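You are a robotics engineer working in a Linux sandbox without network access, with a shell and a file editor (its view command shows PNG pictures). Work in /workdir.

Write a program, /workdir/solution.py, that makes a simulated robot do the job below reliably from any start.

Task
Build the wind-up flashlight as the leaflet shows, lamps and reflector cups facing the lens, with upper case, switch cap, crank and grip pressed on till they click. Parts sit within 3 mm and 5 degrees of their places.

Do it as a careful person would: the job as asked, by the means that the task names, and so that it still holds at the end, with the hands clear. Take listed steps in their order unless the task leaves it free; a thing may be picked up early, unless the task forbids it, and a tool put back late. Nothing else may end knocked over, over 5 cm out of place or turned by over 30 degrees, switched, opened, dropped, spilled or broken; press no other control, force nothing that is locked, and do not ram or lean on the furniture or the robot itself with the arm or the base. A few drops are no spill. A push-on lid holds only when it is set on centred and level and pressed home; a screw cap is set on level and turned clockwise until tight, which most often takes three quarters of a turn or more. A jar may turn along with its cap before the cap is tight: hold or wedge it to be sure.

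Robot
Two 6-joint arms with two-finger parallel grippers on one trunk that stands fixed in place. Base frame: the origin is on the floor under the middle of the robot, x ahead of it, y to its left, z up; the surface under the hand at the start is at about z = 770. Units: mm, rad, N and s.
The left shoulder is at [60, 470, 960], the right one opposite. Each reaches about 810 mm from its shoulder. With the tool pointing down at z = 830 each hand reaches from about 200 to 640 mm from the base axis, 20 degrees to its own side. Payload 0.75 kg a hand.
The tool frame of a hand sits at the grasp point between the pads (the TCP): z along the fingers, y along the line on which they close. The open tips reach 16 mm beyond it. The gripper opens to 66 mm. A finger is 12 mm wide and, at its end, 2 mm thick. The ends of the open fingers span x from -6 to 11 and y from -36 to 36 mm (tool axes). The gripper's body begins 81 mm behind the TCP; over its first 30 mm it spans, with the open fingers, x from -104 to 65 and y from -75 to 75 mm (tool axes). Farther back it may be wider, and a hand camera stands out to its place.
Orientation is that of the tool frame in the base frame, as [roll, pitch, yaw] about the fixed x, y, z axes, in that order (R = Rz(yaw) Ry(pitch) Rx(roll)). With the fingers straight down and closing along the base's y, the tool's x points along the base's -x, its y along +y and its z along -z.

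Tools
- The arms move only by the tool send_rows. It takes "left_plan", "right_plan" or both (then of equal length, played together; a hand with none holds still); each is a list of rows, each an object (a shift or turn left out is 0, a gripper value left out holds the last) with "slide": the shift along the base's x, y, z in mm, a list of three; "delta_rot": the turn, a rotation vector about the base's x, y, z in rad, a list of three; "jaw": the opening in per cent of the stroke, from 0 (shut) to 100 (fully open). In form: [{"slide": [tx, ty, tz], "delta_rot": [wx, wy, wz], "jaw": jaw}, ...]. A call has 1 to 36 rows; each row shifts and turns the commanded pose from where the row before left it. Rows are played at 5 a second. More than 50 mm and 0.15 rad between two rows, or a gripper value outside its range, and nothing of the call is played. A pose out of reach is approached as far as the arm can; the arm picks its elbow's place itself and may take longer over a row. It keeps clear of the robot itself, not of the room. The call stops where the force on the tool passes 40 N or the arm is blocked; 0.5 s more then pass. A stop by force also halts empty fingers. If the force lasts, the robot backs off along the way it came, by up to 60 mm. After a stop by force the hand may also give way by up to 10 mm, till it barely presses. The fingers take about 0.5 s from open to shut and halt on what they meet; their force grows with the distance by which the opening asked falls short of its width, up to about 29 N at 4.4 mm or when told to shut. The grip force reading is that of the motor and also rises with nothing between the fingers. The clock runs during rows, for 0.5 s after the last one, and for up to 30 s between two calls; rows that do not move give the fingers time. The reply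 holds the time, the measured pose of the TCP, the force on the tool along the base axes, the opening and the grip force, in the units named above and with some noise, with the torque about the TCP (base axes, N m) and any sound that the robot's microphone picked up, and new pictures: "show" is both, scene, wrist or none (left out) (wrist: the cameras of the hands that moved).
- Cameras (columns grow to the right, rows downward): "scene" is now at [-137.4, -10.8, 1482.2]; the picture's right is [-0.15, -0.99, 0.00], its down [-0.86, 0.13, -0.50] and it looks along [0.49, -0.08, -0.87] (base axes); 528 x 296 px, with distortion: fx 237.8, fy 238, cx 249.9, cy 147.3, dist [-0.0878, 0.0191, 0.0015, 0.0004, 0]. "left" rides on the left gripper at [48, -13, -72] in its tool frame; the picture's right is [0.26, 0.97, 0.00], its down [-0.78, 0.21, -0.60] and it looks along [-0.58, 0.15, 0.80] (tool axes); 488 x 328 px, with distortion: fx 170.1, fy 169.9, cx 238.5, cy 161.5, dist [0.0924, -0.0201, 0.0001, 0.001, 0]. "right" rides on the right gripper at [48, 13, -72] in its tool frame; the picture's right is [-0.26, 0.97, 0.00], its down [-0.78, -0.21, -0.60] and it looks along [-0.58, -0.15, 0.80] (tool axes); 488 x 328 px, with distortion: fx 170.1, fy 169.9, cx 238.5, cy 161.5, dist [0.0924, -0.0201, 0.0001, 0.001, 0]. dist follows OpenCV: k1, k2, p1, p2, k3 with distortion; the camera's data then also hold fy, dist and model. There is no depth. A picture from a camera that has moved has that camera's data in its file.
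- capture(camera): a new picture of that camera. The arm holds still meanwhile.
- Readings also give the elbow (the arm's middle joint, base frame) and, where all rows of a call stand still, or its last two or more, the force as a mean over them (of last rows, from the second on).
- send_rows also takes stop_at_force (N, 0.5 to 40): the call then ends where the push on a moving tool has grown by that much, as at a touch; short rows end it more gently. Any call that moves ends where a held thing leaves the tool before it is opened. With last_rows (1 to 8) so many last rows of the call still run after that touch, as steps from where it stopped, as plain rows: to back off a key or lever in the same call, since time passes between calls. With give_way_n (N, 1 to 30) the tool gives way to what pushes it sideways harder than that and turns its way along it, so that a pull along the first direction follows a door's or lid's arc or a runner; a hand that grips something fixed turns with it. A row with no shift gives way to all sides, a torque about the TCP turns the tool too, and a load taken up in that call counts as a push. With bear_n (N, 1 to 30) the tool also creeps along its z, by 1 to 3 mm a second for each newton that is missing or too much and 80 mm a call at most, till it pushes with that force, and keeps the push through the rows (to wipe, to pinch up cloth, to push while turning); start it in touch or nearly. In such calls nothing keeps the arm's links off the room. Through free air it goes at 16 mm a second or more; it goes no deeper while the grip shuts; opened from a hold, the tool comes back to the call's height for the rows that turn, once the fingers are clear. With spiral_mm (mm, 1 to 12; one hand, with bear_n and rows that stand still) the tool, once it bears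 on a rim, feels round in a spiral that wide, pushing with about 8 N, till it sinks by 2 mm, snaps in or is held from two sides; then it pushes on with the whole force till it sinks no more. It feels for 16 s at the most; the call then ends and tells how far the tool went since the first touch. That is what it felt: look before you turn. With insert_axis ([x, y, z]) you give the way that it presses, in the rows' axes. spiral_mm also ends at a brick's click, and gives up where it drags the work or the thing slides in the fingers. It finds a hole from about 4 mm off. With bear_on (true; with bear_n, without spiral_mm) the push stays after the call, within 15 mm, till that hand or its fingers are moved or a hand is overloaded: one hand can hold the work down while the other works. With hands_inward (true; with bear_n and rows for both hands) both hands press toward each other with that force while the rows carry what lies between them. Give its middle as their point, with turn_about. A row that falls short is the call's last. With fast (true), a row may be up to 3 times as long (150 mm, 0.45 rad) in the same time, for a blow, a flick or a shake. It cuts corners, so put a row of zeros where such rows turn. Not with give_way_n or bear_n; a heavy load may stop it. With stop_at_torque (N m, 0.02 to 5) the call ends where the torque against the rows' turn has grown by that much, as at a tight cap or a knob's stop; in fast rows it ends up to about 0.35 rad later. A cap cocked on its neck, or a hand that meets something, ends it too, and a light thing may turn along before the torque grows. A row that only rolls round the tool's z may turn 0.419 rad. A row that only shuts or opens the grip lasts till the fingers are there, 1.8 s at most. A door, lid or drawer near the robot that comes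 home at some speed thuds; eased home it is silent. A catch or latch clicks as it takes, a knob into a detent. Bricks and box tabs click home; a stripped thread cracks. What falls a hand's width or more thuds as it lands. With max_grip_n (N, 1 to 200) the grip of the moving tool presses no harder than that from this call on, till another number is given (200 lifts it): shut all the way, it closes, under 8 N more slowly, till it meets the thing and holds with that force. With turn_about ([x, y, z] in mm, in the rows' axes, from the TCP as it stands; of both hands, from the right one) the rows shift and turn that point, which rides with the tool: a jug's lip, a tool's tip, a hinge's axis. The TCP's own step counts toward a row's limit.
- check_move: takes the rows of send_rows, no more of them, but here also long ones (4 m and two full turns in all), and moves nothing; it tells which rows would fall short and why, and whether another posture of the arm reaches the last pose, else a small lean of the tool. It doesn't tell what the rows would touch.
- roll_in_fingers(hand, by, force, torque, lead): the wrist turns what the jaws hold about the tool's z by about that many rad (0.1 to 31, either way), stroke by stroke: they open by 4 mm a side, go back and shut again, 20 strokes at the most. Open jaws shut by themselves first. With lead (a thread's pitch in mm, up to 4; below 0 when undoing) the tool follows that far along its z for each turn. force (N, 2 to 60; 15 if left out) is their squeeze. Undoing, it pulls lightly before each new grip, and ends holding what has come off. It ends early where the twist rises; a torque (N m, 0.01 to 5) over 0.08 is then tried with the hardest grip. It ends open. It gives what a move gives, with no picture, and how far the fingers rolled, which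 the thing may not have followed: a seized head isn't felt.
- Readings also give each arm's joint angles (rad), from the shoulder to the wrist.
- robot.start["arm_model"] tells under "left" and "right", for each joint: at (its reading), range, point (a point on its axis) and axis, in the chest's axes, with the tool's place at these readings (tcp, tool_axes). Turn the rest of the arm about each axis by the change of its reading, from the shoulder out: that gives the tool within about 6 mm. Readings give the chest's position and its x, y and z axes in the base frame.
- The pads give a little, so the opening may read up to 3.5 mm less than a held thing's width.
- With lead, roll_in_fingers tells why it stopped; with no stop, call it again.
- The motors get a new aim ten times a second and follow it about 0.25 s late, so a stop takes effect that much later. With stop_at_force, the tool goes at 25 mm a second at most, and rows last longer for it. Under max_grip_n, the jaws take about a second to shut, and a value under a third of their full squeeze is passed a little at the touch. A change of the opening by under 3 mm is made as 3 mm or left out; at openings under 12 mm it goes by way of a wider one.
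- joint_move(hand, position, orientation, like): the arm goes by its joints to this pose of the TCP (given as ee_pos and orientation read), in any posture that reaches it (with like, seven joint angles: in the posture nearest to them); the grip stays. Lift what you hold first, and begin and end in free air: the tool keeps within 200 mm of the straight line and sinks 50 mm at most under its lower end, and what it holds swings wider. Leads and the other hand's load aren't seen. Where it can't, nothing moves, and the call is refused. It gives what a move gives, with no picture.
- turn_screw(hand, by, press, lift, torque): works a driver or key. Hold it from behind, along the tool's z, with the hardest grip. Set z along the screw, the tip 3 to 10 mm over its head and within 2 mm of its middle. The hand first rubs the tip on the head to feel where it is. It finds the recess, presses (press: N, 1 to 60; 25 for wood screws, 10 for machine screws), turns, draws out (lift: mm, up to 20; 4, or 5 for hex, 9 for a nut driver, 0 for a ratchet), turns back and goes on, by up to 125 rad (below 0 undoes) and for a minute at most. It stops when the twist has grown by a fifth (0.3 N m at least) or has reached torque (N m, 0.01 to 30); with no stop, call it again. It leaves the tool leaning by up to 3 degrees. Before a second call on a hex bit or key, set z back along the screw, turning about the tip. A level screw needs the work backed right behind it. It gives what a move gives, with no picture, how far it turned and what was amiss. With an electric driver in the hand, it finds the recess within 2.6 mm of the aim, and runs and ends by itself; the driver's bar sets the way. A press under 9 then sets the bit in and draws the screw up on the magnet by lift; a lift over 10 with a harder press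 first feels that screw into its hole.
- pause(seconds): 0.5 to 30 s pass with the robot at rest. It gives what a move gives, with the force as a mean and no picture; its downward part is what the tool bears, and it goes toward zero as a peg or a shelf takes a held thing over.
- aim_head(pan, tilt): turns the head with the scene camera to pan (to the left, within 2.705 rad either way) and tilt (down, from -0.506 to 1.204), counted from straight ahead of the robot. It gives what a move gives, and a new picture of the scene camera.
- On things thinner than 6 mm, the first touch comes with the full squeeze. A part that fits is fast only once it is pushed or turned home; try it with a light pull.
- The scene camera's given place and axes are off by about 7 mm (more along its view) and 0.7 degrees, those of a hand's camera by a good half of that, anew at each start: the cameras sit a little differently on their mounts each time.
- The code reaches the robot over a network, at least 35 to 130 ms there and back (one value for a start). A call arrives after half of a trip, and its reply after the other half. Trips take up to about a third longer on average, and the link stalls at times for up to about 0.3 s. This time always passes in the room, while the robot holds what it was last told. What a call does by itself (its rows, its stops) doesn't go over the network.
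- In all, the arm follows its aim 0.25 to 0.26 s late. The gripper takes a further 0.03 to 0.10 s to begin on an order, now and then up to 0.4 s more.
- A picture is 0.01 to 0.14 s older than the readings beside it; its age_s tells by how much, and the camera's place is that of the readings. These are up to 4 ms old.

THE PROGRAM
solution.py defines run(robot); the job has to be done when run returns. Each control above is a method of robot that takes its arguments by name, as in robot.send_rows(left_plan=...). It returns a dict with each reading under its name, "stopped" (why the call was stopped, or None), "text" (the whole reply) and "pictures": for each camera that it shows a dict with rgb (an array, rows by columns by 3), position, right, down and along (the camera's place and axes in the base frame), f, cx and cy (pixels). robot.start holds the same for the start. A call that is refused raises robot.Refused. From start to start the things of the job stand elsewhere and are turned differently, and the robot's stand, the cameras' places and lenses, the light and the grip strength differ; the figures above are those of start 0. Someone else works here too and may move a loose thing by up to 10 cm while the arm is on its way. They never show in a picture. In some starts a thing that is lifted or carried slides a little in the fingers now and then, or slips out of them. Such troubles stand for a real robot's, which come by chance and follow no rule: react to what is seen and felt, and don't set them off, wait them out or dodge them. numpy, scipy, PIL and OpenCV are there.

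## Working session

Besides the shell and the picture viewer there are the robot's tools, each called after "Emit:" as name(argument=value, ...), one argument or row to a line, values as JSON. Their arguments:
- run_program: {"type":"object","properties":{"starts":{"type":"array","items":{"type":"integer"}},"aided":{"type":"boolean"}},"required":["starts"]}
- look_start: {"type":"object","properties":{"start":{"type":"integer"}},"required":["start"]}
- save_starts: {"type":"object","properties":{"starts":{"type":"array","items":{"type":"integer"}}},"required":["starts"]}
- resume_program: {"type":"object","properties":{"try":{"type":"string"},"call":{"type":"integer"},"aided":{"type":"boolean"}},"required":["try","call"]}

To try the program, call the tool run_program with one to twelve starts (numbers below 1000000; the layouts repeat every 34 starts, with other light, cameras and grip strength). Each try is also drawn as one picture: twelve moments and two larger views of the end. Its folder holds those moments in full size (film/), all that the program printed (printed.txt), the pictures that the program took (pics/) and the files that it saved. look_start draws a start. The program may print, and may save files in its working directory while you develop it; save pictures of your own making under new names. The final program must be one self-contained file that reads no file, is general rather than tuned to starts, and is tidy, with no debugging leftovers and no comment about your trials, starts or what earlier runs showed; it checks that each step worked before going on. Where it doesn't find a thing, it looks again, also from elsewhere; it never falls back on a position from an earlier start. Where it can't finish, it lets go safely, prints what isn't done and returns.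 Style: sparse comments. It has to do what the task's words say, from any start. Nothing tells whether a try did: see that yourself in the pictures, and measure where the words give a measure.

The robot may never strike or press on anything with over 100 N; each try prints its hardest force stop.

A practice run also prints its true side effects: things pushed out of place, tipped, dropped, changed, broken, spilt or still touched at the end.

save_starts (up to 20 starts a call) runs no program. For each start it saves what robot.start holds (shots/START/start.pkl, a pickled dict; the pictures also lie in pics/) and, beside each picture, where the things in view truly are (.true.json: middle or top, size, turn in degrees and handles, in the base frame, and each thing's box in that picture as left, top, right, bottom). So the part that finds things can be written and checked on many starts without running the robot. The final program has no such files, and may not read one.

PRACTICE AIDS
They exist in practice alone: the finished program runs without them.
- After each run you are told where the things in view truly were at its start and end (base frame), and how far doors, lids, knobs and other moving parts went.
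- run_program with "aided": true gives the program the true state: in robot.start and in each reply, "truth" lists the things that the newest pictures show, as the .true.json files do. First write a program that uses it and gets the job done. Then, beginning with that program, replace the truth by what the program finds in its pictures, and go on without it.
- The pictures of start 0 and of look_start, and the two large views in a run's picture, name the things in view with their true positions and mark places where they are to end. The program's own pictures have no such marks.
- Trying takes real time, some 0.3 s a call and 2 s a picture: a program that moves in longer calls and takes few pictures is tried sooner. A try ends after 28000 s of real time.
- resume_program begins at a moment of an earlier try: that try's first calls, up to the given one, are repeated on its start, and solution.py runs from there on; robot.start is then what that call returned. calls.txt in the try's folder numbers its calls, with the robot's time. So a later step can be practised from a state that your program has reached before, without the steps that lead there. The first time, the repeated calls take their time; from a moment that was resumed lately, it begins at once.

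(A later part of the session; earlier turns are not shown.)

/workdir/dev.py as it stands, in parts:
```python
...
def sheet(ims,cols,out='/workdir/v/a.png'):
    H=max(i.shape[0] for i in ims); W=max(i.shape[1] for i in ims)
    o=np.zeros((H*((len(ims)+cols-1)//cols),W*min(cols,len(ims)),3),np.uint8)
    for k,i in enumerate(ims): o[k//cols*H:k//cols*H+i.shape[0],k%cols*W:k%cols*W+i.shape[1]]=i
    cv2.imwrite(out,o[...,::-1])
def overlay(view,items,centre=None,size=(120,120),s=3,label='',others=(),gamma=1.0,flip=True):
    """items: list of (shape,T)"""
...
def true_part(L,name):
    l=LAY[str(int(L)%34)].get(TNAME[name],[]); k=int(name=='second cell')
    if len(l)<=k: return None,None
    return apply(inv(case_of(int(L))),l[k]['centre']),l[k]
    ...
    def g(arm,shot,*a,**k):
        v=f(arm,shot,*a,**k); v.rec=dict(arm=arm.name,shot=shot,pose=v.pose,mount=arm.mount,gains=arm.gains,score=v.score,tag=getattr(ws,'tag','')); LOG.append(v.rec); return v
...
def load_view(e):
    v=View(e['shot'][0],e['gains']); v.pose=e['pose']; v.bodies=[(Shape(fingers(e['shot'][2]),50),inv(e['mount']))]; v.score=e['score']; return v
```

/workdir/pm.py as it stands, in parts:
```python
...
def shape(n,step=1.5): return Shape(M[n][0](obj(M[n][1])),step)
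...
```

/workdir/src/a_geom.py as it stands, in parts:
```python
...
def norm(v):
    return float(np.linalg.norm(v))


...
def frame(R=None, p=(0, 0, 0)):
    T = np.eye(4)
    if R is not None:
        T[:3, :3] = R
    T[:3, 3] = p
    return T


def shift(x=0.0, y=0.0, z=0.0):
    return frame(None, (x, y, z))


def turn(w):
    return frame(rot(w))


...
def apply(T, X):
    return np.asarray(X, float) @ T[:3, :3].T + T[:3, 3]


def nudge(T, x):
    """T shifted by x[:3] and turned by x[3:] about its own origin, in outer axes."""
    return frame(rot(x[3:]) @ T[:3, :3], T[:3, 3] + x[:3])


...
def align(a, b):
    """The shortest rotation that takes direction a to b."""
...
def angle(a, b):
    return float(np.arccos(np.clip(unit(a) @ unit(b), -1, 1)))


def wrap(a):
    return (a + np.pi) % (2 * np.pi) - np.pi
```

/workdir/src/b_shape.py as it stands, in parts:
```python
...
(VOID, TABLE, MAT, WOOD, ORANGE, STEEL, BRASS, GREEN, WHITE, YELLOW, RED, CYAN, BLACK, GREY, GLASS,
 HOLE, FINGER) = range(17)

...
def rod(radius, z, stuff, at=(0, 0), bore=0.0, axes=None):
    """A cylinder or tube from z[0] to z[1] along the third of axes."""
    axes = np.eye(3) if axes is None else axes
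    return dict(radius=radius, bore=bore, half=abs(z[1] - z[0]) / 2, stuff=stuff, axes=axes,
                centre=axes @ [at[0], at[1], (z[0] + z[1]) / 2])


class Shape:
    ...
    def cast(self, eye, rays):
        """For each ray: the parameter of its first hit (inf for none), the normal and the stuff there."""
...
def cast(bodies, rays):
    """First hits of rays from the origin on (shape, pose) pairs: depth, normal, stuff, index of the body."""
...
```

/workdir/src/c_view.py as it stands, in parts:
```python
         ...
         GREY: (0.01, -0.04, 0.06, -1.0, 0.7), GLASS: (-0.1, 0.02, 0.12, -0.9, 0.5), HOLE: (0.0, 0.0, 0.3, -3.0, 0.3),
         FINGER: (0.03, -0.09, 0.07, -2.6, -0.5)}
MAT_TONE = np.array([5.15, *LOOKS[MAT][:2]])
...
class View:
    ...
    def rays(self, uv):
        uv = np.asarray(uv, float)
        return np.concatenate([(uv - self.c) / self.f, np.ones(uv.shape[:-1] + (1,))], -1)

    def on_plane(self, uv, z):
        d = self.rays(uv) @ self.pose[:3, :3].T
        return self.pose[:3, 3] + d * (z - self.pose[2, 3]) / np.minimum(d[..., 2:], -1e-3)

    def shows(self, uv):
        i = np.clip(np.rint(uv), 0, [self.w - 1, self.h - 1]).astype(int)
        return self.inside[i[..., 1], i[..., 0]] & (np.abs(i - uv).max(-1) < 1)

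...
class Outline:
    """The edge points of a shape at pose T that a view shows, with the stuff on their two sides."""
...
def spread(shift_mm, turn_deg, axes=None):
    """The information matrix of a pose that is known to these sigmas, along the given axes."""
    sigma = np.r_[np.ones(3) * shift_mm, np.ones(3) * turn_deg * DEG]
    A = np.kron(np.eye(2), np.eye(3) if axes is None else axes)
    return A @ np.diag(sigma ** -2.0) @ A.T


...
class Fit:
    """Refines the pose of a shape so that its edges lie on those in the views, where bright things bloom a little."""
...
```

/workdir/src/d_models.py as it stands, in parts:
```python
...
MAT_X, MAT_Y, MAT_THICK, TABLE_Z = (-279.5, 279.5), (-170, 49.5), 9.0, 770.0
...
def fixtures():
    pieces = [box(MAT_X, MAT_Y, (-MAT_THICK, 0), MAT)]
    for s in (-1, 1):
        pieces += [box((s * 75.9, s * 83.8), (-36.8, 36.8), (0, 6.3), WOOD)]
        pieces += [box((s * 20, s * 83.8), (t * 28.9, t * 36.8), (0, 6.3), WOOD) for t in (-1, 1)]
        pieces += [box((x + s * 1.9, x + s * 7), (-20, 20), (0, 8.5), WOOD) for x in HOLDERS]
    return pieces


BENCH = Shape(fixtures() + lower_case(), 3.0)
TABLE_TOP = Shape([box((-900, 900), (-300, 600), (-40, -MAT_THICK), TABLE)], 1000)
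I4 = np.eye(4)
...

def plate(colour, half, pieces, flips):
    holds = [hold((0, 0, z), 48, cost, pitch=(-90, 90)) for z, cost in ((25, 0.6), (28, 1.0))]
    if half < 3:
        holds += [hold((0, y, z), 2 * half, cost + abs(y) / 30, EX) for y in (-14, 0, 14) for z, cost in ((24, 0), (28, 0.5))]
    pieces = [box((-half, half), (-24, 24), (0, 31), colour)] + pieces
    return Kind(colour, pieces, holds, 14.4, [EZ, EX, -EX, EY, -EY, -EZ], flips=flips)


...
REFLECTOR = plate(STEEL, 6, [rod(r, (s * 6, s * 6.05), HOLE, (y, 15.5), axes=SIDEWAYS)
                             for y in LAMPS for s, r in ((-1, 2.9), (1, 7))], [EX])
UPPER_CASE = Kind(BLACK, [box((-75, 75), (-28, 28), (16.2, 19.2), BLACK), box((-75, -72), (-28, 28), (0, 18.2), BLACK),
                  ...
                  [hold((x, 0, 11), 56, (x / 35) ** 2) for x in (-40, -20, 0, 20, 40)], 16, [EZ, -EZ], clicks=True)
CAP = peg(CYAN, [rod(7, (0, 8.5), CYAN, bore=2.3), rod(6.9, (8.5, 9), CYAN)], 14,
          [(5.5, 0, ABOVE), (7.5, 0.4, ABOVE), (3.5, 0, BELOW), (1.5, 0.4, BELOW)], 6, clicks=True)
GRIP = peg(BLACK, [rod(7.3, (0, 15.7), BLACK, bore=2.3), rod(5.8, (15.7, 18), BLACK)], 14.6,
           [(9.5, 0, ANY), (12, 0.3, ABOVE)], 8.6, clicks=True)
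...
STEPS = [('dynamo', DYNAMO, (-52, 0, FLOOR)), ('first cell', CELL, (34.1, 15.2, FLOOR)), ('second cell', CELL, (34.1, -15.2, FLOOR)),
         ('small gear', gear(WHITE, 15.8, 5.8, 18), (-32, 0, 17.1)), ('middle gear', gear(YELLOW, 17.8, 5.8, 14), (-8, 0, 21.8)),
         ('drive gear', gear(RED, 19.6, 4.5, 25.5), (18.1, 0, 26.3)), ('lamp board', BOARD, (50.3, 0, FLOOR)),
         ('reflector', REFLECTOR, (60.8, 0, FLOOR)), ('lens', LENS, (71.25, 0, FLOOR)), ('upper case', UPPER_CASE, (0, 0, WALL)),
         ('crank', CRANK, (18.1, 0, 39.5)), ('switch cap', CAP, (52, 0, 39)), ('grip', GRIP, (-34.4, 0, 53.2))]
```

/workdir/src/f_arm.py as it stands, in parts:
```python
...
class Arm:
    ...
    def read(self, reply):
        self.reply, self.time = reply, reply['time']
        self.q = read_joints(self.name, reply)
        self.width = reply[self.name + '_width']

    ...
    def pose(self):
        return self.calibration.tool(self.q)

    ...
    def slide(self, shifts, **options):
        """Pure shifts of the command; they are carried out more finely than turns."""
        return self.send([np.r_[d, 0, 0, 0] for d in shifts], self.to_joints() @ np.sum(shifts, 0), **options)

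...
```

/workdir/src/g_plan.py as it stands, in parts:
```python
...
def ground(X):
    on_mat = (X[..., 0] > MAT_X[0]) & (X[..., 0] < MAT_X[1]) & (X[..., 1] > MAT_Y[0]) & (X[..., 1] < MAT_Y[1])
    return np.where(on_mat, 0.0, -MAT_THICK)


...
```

View /workdir/v/a.png

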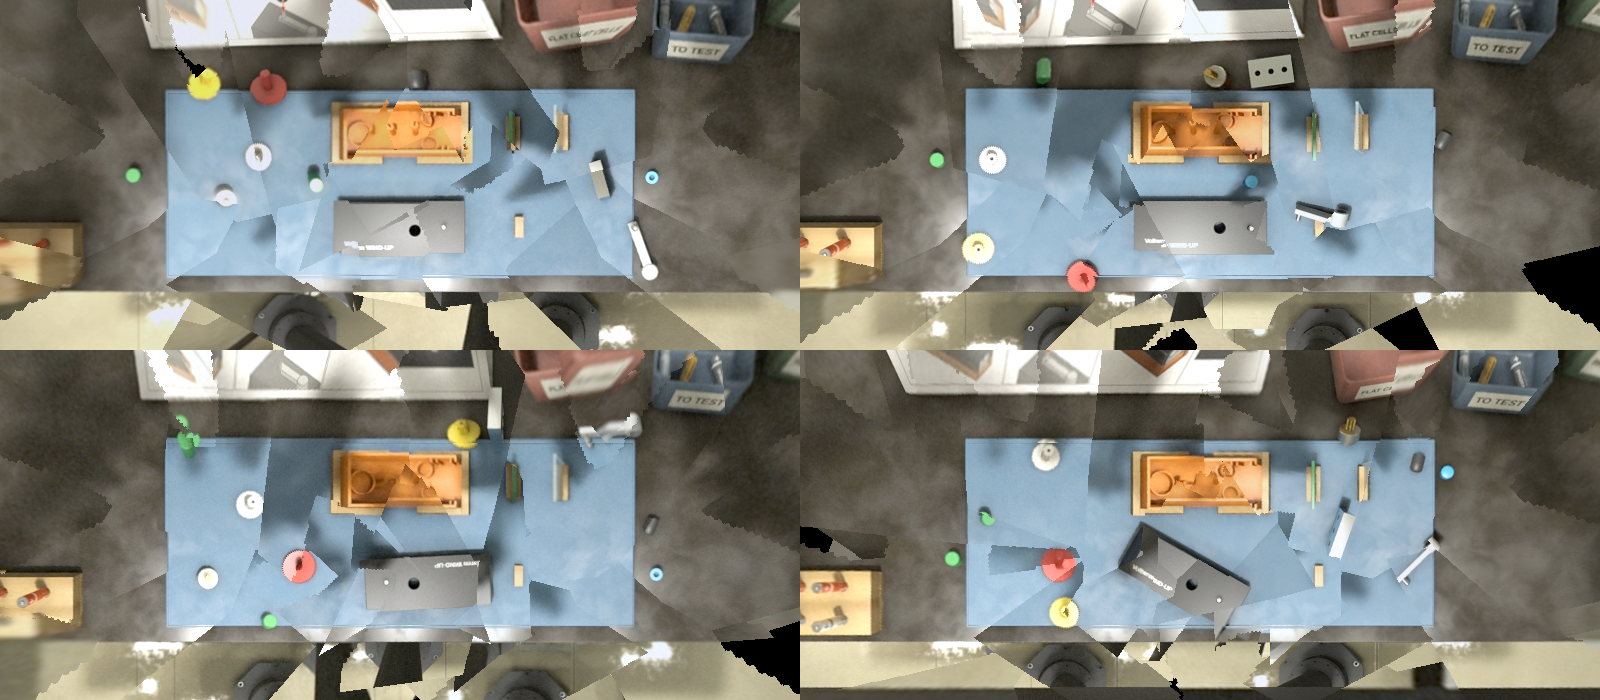

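```bash
cd /workdir; python - <<'E'
s=open('src/d_models.py').read()
s=s.replace("[EZ, EX, -EX, EY, -EY, -EZ], flips=flips)","[EZ, EX, -EX, EY], flips=flips)")
s=s.replace("""    pieces = [box(MAT_X, MAT_Y, (-MAT_THICK, 0), MAT)]
""","""    pieces = [box(MAT_X, MAT_Y, (-MAT_THICK, 0), MAT), box((138.5, 146.5), (-122, -98), (0, 7.8), WOOD)]
""")
open('src/d_models.py','w').write(s)
E
cat >> src/h_search.py <<'E'


def mat_edge(xy):
    """The distance from a place to the mat's nearest edge, and the way out across that edge."""
    inside = np.array([xy[0] - MAT_X[0], MAT_X[1] - xy[0], xy[1] - MAT_Y[0], MAT_Y[1] - xy[1]])
    return abs(inside.min()), (-EX, EX, -EY, EY)[inside.argmin()]


def set_down(kind, R, xy):
    """The pose in which a part, turned by R and with its middle over xy, touches the ground."""
    T = frame(R, np.r_[xy[:2], 0] - R @ kind.middle)
    X = apply(T, kind.shape.points)
    return shift(z=(ground(X) - X[:, 2]).max()) @ T


def headings(kind, up, step):
    yaws = [0] if kind.spins and abs(up[2]) > 0.99 else np.arange(0, 2 * np.pi - 0.01, step)
    return [rot(EZ * yaw) @ align(up, EZ) for yaw in yaws]


def lies_flat(kind, T):
    return np.ptp(ground(apply(T, kind.shape.points))) == 0


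def rest_info(kind, T):
    """What is known of a resting part beforehand: one that straddles the mat's edge may lean."""
    flat = lies_flat(kind, T)
    info = spread([6, 6, 0.8 if flat else 3], [1, 1, 12] if flat else [9, 9, 12])
    lever = np.eye(6)
    lever[:3, 3:] = np.cross(np.eye(3), T[:3, :3] @ kind.middle).T
    return lever.T @ info @ lever


def nearest_views(views, point, count):
    """The views that show a point best, from directions that differ."""
    def seen(v):
        uv = v.see(point + np.array([[0, 0, 0], [12, 0, 0], [-12, 0, 0], [0, 12, 0], [0, -12, 0]]))
        return v.shows(uv).all() and not (cast(v.bodies, v.rays(uv))[0] < norm(point - v.pose[:3, 3]) - 15).any()
    left, chosen = [v for v in views if seen(v)], []
    while left and len(chosen) < count:
        def cost(v):
            way = v.pose[:3, 3] - point
            return norm(way) * (1 + sum(np.exp(-angle(way, c.pose[:3, 3] - point) / 0.25) for c in chosen))
        chosen.append(min(left, key=cost))
        left.remove(chosen[-1])
    return chosen


def merit(fit):
    return (fit.score - 0.1) * fit.count ** 0.3


def locate(kind, views, centre, others, radius=0.0, keep=8):
    """The best fit of a part that rests somewhere round centre, tried in all its ways of resting."""
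    distance, out = mat_edge(centre)
    tilts = [0] + ([12, 24, 36] if kind.spins else [14]) * int(distance < kind.radius)
    guesses = []
    for up in kind.ups:
        for R in headings(kind, up, 2 * np.pi / max(24, int(kind.radius * 1.2))):
            for tilt in tilts if kind.spins and up[2] > 0.99 else tilts[:2]:
                T = set_down(kind, rot(np.cross(EZ, out) * tilt * DEG) @ R, centre)
                guesses.append((0, T))
    for view, reach, count in zip(views, (radius + 5 + 0.35 * kind.radius, 4, 3), (5 * keep, 2 * keep, keep)):
        slid = []
        for total, T in guesses:
            outline, middle = Outline(view, kind.shape, T), apply(T, kind.middle)
            if len(outline.uv) > 8:
                pixels = reach * view.f / norm(middle - view.pose[:3, 3])
                score, d = slide(outline, pixels, max(1.2, pixels / 14))[0]
                total += score * outline.border.sum() ** 0.3
                if view is views[0]:
                    T = set_down(kind, T[:3, :3], view.on_plane(view.see(middle) + d, middle[2]))
            slid.append((total, T))
        guesses = sorted(slid, key=lambda g: -g[0])[:count]
    fits = [Fit(views, kind.shape, T, rest_info(kind, T), others, (4, 3, 2, 1.5)) for _, T in guesses[:keep]]
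    return max(fits, key=merit)
E
cat > t19.py <<'E'
from dev import *
ims=[]; rng=np.random.default_rng(0); names=sys.argv[2].split(',') if len(sys.argv)>2 else None
for s in sys.argv[1].split(','):
    D=pickle.load(open(f'runs/018_start{s}/log.pkl','rb'))
    for n,k,_ in STEPS:
        if n not in D['close'] or (names and not any(x in n for x in names)): continue
        c,t=true_part(s,n); V=[load_view(e) for e in D['close'][n]]; t0=time.time()
        if not V: print(s,n,'no views'); continue
        f=locate(k,V,c+rng.normal(size=3)*2,[(BENCH,I4),(TABLE_TOP,I4)])
        R=f.T[:3,:3]; yaw=np.arctan2(R[1,0],R[0,0])/DEG-90
        print(s,'%-12s'%n,'%.2f'%f.score,'off',(apply(f.T,k.middle)-c).round(1),'tilt %.0f/%s'%(angle(R[:,2],EZ)/DEG,t['tilt']),'' if k.spins else 'yaw %.1f'%(wrap((yaw-t['yaw'])*DEG)/DEG),len(V),np.array([v.score for v in V]),'%.1fs'%(time.time()-t0))
        w=max(50,k.radius*3.2); ims+=[overlay(v,[(k.shape,f.T)],None,(w,w),150/w,s+n[:8],gamma=.75) for v in V[:3 if names else 1]]
sheet(ims,12)
E
OMP_NUM_THREADS=1 python t19.py 9,24,21,14,32
```

```text
9 dynamo       0.35 off [ 0.2  0.  -0.1] tilt 0/0  3 [0.43 0.5  0.4 ] 0.3s
9 first cell   0.26 off [-0.3  0.   0.2] tilt 0/0  3 [0.39 0.46 0.54] 0.3s
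9 second cell  0.25 off [ 0.1 -0.2  0.4] tilt 0/0  3 [0.3  0.42 0.33] 0.3s
9 small gear   0.33 off [-0.2 -0.3  0.3] tilt 0/0  3 [0.36 0.48 0.34] 0.4s
9 middle gear  0.25 off [-0.3  0.2  0.2] tilt 22/22  3 [0.38 0.36 0.35] 0.6s
9 drive gear   0.25 off [-0.6  0.2 -0.2] tilt 24/25  3 [0.41 0.4  0.29] 0.7s
9 lamp board   0.29 off [0.5 0.1 0.2] tilt 0/0 yaw 0.2 3 [0.41 0.37 0.52] 1.2s
9 reflector    0.15 off [-1.8 -1.   0.9] tilt 0/0 yaw 6.2 3 [0.33 0.51 0.41] 1.4s
9 lens         0.66 off [-0.4  0.2  0.4] tilt 0/0 yaw -179.9 3 [0.45 0.36 0.52] 1.1s
9 upper case   0.43 off [ 0.1 -0.3  0.2] tilt 0/0 yaw -0.1 3 [0.46 0.53 0.5 ] 4.3s
9 crank        0.45 off [-0.2 -0.7  0.5] tilt 4/3 yaw -0.0 3 [0.34 0.33 0.35] 3.1s
9 switch cap   0.31 off [ 0.1 -0.4  1. ] tilt 0/180  3 [0.3  0.35 0.45] 0.3s
9 grip         0.32 off [0.2 0.7 0.5] tilt 90/90  3 [0.37 0.29 0.36] 0.4s
24 dynamo       0.39 off [ 0.3  0.1 -0.1] tilt 0/0  3 [0.51 0.61 0.53] 0.4s
24 first cell   0.28 off [ 0.2 -0.3  0.4] tilt 0/0  3 [0.37 0.43 0.43] 0.4s
24 second cell  0.29 off [ 0.   0.2 -0. ] tilt 0/0  3 [0.59 0.46 0.34] 0.4s
24 small gear   0.37 off [-0.1  0.4  0.6] tilt 0/0  3 [0.52 0.37 0.4 ] 0.4s
24 middle gear  0.24 off [-0.2 -0.1 -0.2] tilt 0/0  3 [0.46 0.52 0.54] 0.4s
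24 drive gear   0.28 off [ 0.1 -0.1 -0.2] tilt 0/0  3 [0.38 0.4  0.54] 0.5s
24 lamp board   0.36 off [ 0.5 -0.2  0.6] tilt 0/0 yaw -0.3 3 [0.44 0.3  0.52] 1.5s
24 reflector    0.36 off [ 0.  -0.1  0.2] tilt 0/0 yaw -0.5 3 [0.49 0.39 0.47] 1.5s
24 lens         0.64 off [ 0.2 -0.1  1.2] tilt 0/0 yaw -0.1 3 [0.34 0.31 0.5 ] 1.2s
24 upper case   0.43 off [ 0.  -0.4  0.5] tilt 0/0 yaw 0.0 3 [0.46 0.72 0.5 ] 4.0s
24 crank        0.37 off [ 0.  -0.1  0.9] tilt 173/173 yaw -0.0 3 [0.25 0.36 0.64] 2.9s
24 switch cap   0.60 off [-0.  -0.4  0.5] tilt 0/0  3 [0.42 0.41 0.66] 0.3s
24 grip         0.25 off [ 0.5 -0.6  0.9] tilt 90/90  3 [0.43 0.33 0.49] 0.3s
21 dynamo       0.27 off [0.5 0.6 0.8] tilt 37/40  3 [0.37 0.32 0.47] 0.5s
21 first cell   0.27 off [-0.1 -0.1  0.1] tilt 180/0  3 [0.42 0.51 0.48] 0.3s
21 second cell  0.30 off [-0.1  0.   0.2] tilt 0/0  3 [0.4  0.56 0.51] 0.3s
21 small gear   0.40 off [-0.3  0.2  0. ] tilt 0/0  3 [0.59 0.59 0.48] 0.4s
21 middle gear  0.28 off [-0.2 -0.3 -0.4] tilt 0/0  3 [0.43 0.55 0.56] 0.6s
21 drive gear   0.38 off [ 0.  -0.2 -0.4] tilt 0/0  3 [0.49 0.56 0.6 ] 0.5s
21 lamp board   0.31 off [0.5 0.  0.3] tilt 0/0 yaw -0.2 3 [0.37 0.33 0.49] 1.3s
21 reflector    0.37 off [ 0.2 -0.1  0.7] tilt 0/0 yaw 0.5 3 [0.38 0.43 0.48] 1.5s
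21 lens         0.60 off [0.1 0.2 0.7] tilt 0/0 yaw -0.4 3 [0.31 0.31 0.41] 1.2s
21 upper case   0.42 off [-0.1 -0.4  0.4] tilt 0/0 yaw -0.3 3 [0.44 0.5  0.67] 4.2s
21 crank        0.39 off [0.3 0.8 0.9] tilt 91/90 yaw -0.3 3 [0.35 0.33 0.48] 3.1s
21 switch cap   0.34 off [0.5 0.3 0.1] tilt 0/0  3 [0.23 0.29 0.44] 0.3s
21 grip         0.28 off [0.1 0.1 0.6] tilt 90/90  3 [0.4  0.33 0.38] 0.3s
14 dynamo       0.29 off [ 0.3  0.3 -0.3] tilt 0/0  3 [0.55 0.28 0.42] 0.4s
14 first cell   0.21 off [-0.5 -0.4  0.3] tilt 90/90  3 [0.5  0.53 0.43] 0.3s
14 second cell  0.27 off [-0.2 -0.6  0.3] tilt 0/0  3 [0.33 0.42 0.32] 0.3s
14 small gear   0.38 off [-0.4 -0.   0.1] tilt 0/0  3 [0.42 0.57 0.46] 0.4s
14 middle gear  0.27 off [-0.  -0.2 -0. ] tilt 2/0  3 [0.47 0.42 0.37] 0.6s
14 drive gear   0.32 off [-0.3 -0.1  0.5] tilt 27/28  3 [0.5  0.51 0.55] 0.7s
14 lamp board   0.38 off [ 0.5 -0.2  0.4] tilt 0/0 yaw -0.1 3 [0.36 0.31 0.46] 1.2s
14 reflector    0.52 off [0.8 0.5 0.1] tilt 90/90 yaw 38.2 3 [0.51 0.37 0.39] 2.5s
14 lens         0.65 off [0.1 0.  0.4] tilt 0/0 yaw -0.1 3 [0.37 0.35 0.51] 1.2s
14 upper case   0.45 off [ 0.  -0.4  0.2] tilt 0/0 yaw 0.0 3 [0.54 0.51 0.52] 4.1s
14 crank        0.45 off [ 0.3 -0.3  0.4] tilt 90/90 yaw 0.2 3 [0.52 0.37 0.57] 1.6s
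14 switch cap   0.63 off [ 0.1 -0.2 -0.3] tilt 0/0  3 [0.5  0.44 0.56] 0.3s
14 grip         0.31 off [ 0.3 -0.1  0.4] tilt 90/90  3 [0.38 0.34 0.56] 0.4s
32 dynamo       0.35 off [ 0. -0. -0.] tilt 0/0  3 [0.51 0.58 0.52] 0.4s
32 first cell   0.35 off [-0.  -0.4 -0.4] tilt 1/0  3 [0.5  0.59 0.51] 0.4s
32 second cell  0.27 off [ 0.1 -0.1  0.4] tilt 0/0  3 [0.41 0.53 0.5 ] 0.3s
32 small gear   0.41 off [-0.3 -0.2  0.2] tilt 0/0  3 [0.5  0.58 0.51] 0.4s
32 middle gear  0.27 off [ 0.4 -0.1  0.5] tilt 20/22  3 [0.46 0.3  0.39] 0.6s
32 drive gear   0.33 off [-0.2 -0.2 -0.7] tilt 0/0  3 [0.47 0.52 0.51] 0.5s
32 lamp board   0.28 off [0.5 0.2 0.4] tilt 0/0 yaw -0.4 3 [0.3  0.23 0.41] 1.3s
32 reflector    0.19 off [-0.1  2.   1.9] tilt 4/15 yaw 1.4 3 [0.34 0.31 0.37] 2.5s
32 lens         0.62 off [ 0.1 -0.2  0.9] tilt 0/0 yaw -0.1 3 [0.27 0.28 0.4 ] 1.2s
32 upper case   0.37 off [ 0.1 -0.2  0.5] tilt 0/0 yaw -0.0 3 [0.4  0.45 0.4 ] 4.2s
32 crank        0.13 off [12.7  3.9 -2.5] tilt 76/90 yaw 170.4 3 [0.33 0.28 0.45] 2.9s
32 switch cap   0.34 off [-0.1  0.5  1. ] tilt 0/180  3 [0.29 0.35 0.41] 0.3s
32 grip         0.26 off [-0.2 -0.2  1. ] tilt 90/90  3 [0.26 0.33 0.4 ] 0.3s
```

View /workdir/v/a.png

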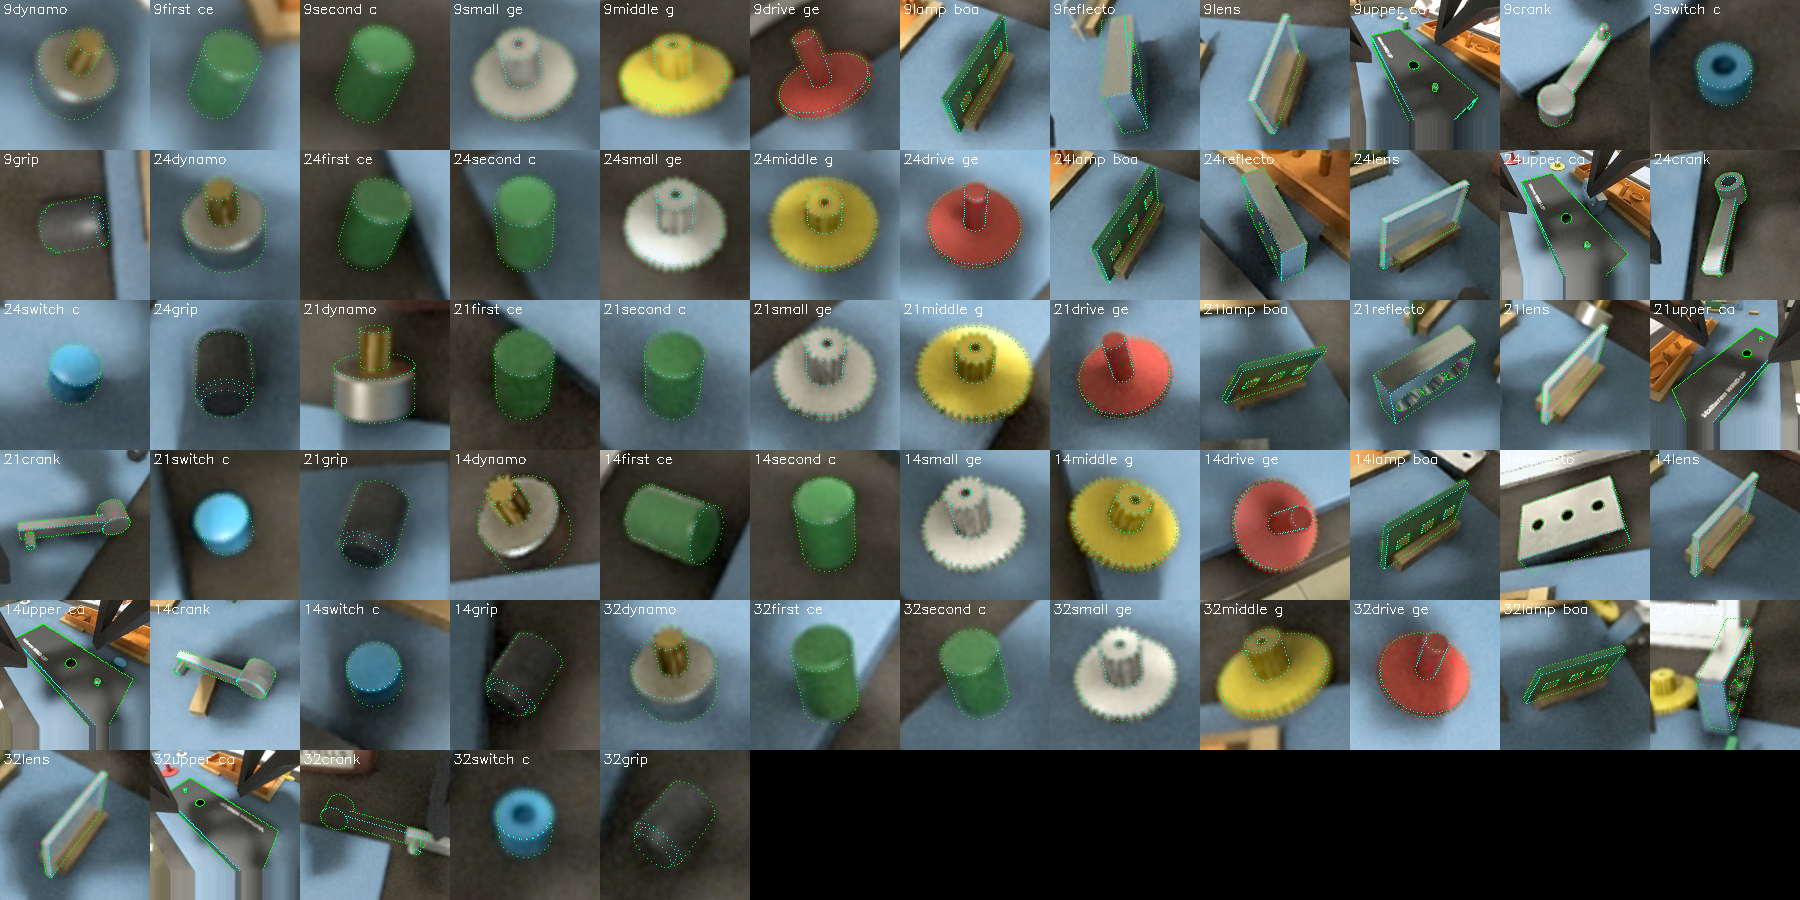

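```bash
cd /workdir; python - <<'E'
import json
L=json.load(open('layouts.json'))
for n in L['0']: print(n,L['0'][n][0].get('size'))
E
sed -i 's/150\/w,s+n/(200 if names else 150)\/w,s+n/; s/sheet(ims,12)/sheet(ims,9 if names else 12)/; s/w=max(50,k.radius\*3.2)/w=max(40,k.radius*3.0)/' t19.py; OMP_NUM_THREADS=1 python t19.py 9,24,21,14,32 refl,grip >/dev/null
```

```text
dynamo [24.0, 24.0, 24.0]
storage cell [15.0, 15.0, 21.0]
small gear [31.0, 29.0, 18.0]
middle gear [35.0, 33.0, 14.0]
drive gear [39.0, 37.0, 26.0]
lamp board [3.0, 48.0, 31.0]
triple reflector [12.0, 48.0, 31.0]
front lens [3.0, 48.0, 31.0]
upper case [150.0, 56.0, 26.0]
switch cap [14.0, 14.0, 9.0]
winding crank [67.0, 18.0, 22.0]
crank grip [15.0, 15.0, 18.0]
dead battery [44.0, 10.0, 10.0]
new white battery [44.0, 10.0, 10.0]
flashlight leaflet [420.0, 193.0, 265.0]
assembly board [560.0, 220.0, 18.0]
lower case [150.0, 56.0, 34.0]
flat battery box [95.0, 75.0, 42.0]
```

View /workdir/v/a.png

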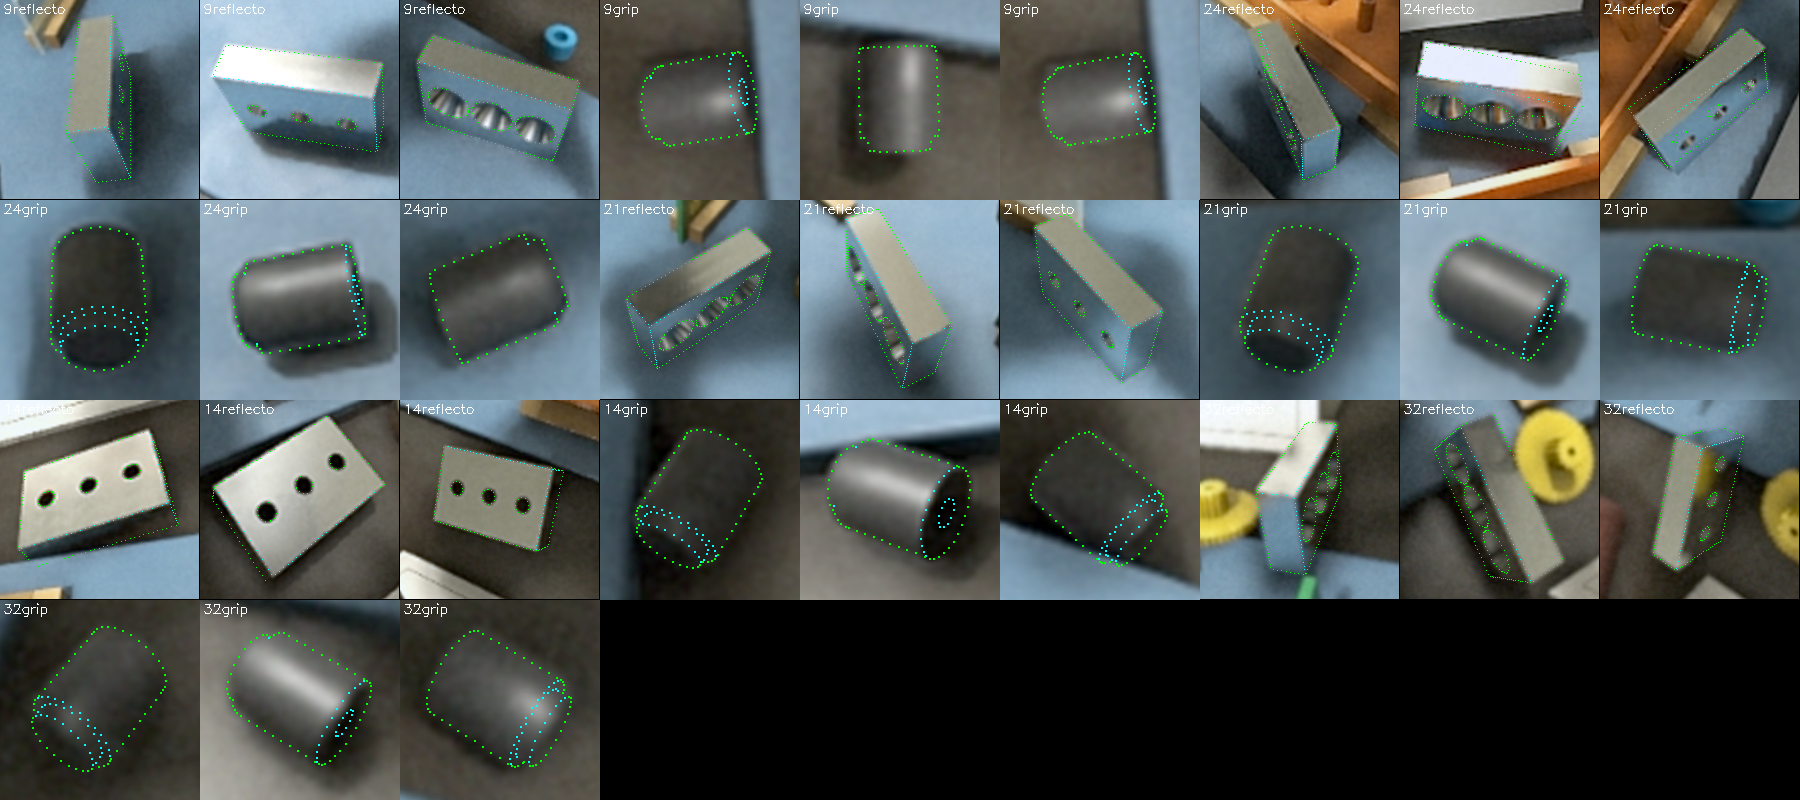

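```bash
cd /workdir; python - <<'E'
s=open('src/d_models.py').read()
s=s.replace("[rod(7, (0, 8.5), CYAN, bore=2.3), rod(6.9, (8.5, 9), CYAN)]","[rod(7, (0, 9), CYAN), rod(2.5, (-0.05, 0), HOLE)]")
s=s.replace("[rod(7.3, (0, 15.7), BLACK, bore=2.3), rod(5.8, (15.7, 18), BLACK)]","[rod(7.3, (0, 15.7), BLACK), rod(5.8, (15.7, 18), BLACK)]")
s=s.replace("def plate(colour, half, pieces, flips):","def plate(colour, half, pieces, flips, stuff=None):").replace("(0, 31), colour)] + pieces","(0, 31), stuff or colour)] + pieces")
s=s.replace("for s, r in ((-1, 2.9), (1, 7))], [EX])","for s, r in ((-1, 2.9), (1, 7))], [EX], MIRROR)")
open('src/d_models.py','w').write(s)
s=open('src/b_shape.py').read()
s=s.replace("HOLE, FINGER) = range(17)","HOLE, FINGER, MIRROR) = range(18)")
open('src/b_shape.py','w').write(s)
s=open('src/c_view.py').read()
s=s.replace("FINGER: (0.03, -0.09, 0.07, -2.6, -0.5)}","FINGER: (0.03, -0.09, 0.07, -2.6, -0.5), MIRROR: (-0.08, 0.0, 0.3, -2.5, 0.8)}")
open('src/c_view.py','w').write(s)
s=open('src/h_search.py').read()
s=s.replace("fit.count ** 0.3","fit.count ** 0.6")
s=s.replace("""    return max(fits, key=merit)
""","""    return polish(kind, views, max(fits, key=merit), others)


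def about_middle(kind, T, x):
    return nudge(T @ shift(*kind.middle), x) @ shift(*-kind.middle)


def polish(kind, views, best, others, tries=10):
    \"\"\"Shakes a fit out of a nearby false minimum.\"\"\"
    random = np.random.default_rng(0)
    for _ in range(tries):
        tilt = 0 if lies_flat(kind, best.T) else 0.1
        T = about_middle(kind, best.T, random.normal(size=6) * [1.5, 1.5, 0, tilt, tilt, 3 / kind.radius])
        T = set_down(kind, T[:3, :3], apply(T, kind.middle))
        best = max(best, Fit(views, kind.shape, T, rest_info(kind, T), others, (3, 2, 1.5, 1.5)), key=merit)
    return best
""")
open('src/h_search.py','w').write(s)
s=open('t19.py').read()
s=s.replace("        R=f.T","        ax=EY if k.spins else EZ; T2=f.T@shift(*k.middle)@turn(ax*np.pi)@shift(*-k.middle); f2=polish(k,V,Fit(V,k.shape,T2,rest_info(k,T2),[(BENCH,I4),(TABLE_TOP,I4)],(3,2,1.5)),[(BENCH,I4),(TABLE_TOP,I4)],3); print('twin %.2f %.2f'%(merit(f),merit(f2)),end=' ')\n        R=f.T")
open('t19.py','w').write(s)
E
OMP_NUM_THREADS=1 python t19.py 9,24,21,14,32 refl,grip,cap,board | cut -c1-100
```

```text
twin 6.97 6.20 9 lamp board   0.29 off [0.5 0.  0.3] tilt 0/0 yaw 0.2 3 [0.41 0.37 0.52] 1.5s
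twin 23.21 13.78 9 reflector    0.52 off [-0.2 -0.1  1. ] tilt 0/0 yaw 0.4 3 [0.33 0.51 0.41] 1.8s
twin 4.86 4.47 9 switch cap   0.28 off [ 0.  -0.5  1.1] tilt 180/180  3 [0.3  0.35 0.45] 0.4s
twin 4.85 4.36 9 grip         0.33 off [0.1 0.4 0.3] tilt 90/90  3 [0.37 0.29 0.36] 0.5s
twin 9.86 8.58 24 lamp board   0.36 off [ 0.5 -0.3  0.6] tilt 0/0 yaw -0.2 3 [0.44 0.3  0.52] 1.5s
twin 22.99 13.23 24 reflector    0.53 off [ 0.  -0.1  0.2] tilt 0/0 yaw -0.5 3 [0.49 0.39 0.47] 1.8s
twin 10.14 8.00 24 switch cap   0.61 off [-0.  -0.3  0.4] tilt 0/0  3 [0.42 0.41 0.66] 0.4s
twin 3.59 2.76 24 grip         0.26 off [ 0.6 -0.5  0.8] tilt 90/90  3 [0.43 0.33 0.49] 0.5s
twin 8.08 7.01 21 lamp board   0.32 off [0.5 0.  0.3] tilt 0/0 yaw -0.2 3 [0.37 0.33 0.49] 1.5s
twin 26.53 13.54 21 reflector    0.56 off [ 0.2 -0.1  0.7] tilt 0/0 yaw 0.6 3 [0.38 0.43 0.48] 1.9s
twin 4.29 3.03 21 switch cap   0.31 off [0.5 0.3 0.1] tilt 0/0  3 [0.23 0.29 0.44] 0.5s
twin 4.26 3.17 21 grip         0.28 off [0.1 0.1 0.6] tilt 90/90  3 [0.4  0.33 0.38] 0.6s
twin 10.52 9.13 14 lamp board   0.38 off [ 0.6 -0.2  0.4] tilt 0/0 yaw -0.1 3 [0.36 0.31 0.46] 1.6s
twin 25.28 9.27 14 reflector    0.62 off [0.8 0.5 0.1] tilt 90/90 yaw 35.4 3 [0.51 0.37 0.39] 2.9s
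twin 9.83 7.68 14 switch cap   0.57 off [ 0.1 -0.2 -0.2] tilt 0/0  3 [0.5  0.44 0.56] 0.5s
twin 4.96 3.93 14 grip         0.31 off [ 0.2 -0.   0.4] tilt 90/90  3 [0.38 0.34 0.56] 0.6s
twin 6.82 5.78 32 lamp board   0.28 off [0.6 0.2 0.4] tilt 1/0 yaw -0.5 3 [0.3  0.23 0.41] 1.5s
twin 19.36 9.86 32 reflector    0.45 off [ 0.6  0.1 -0.1] tilt 15/15 yaw -0.2 3 [0.34 0.31 0.37] 2.9
twin 4.48 3.90 32 switch cap   0.26 off [-0.2  0.4  1. ] tilt 180/180  3 [0.29 0.35 0.41] 0.4s
twin 4.16 3.56 32 grip         0.27 off [-0.2 -0.3  1. ] tilt 90/90  3 [0.26 0.33 0.4 ] 0.5s
```

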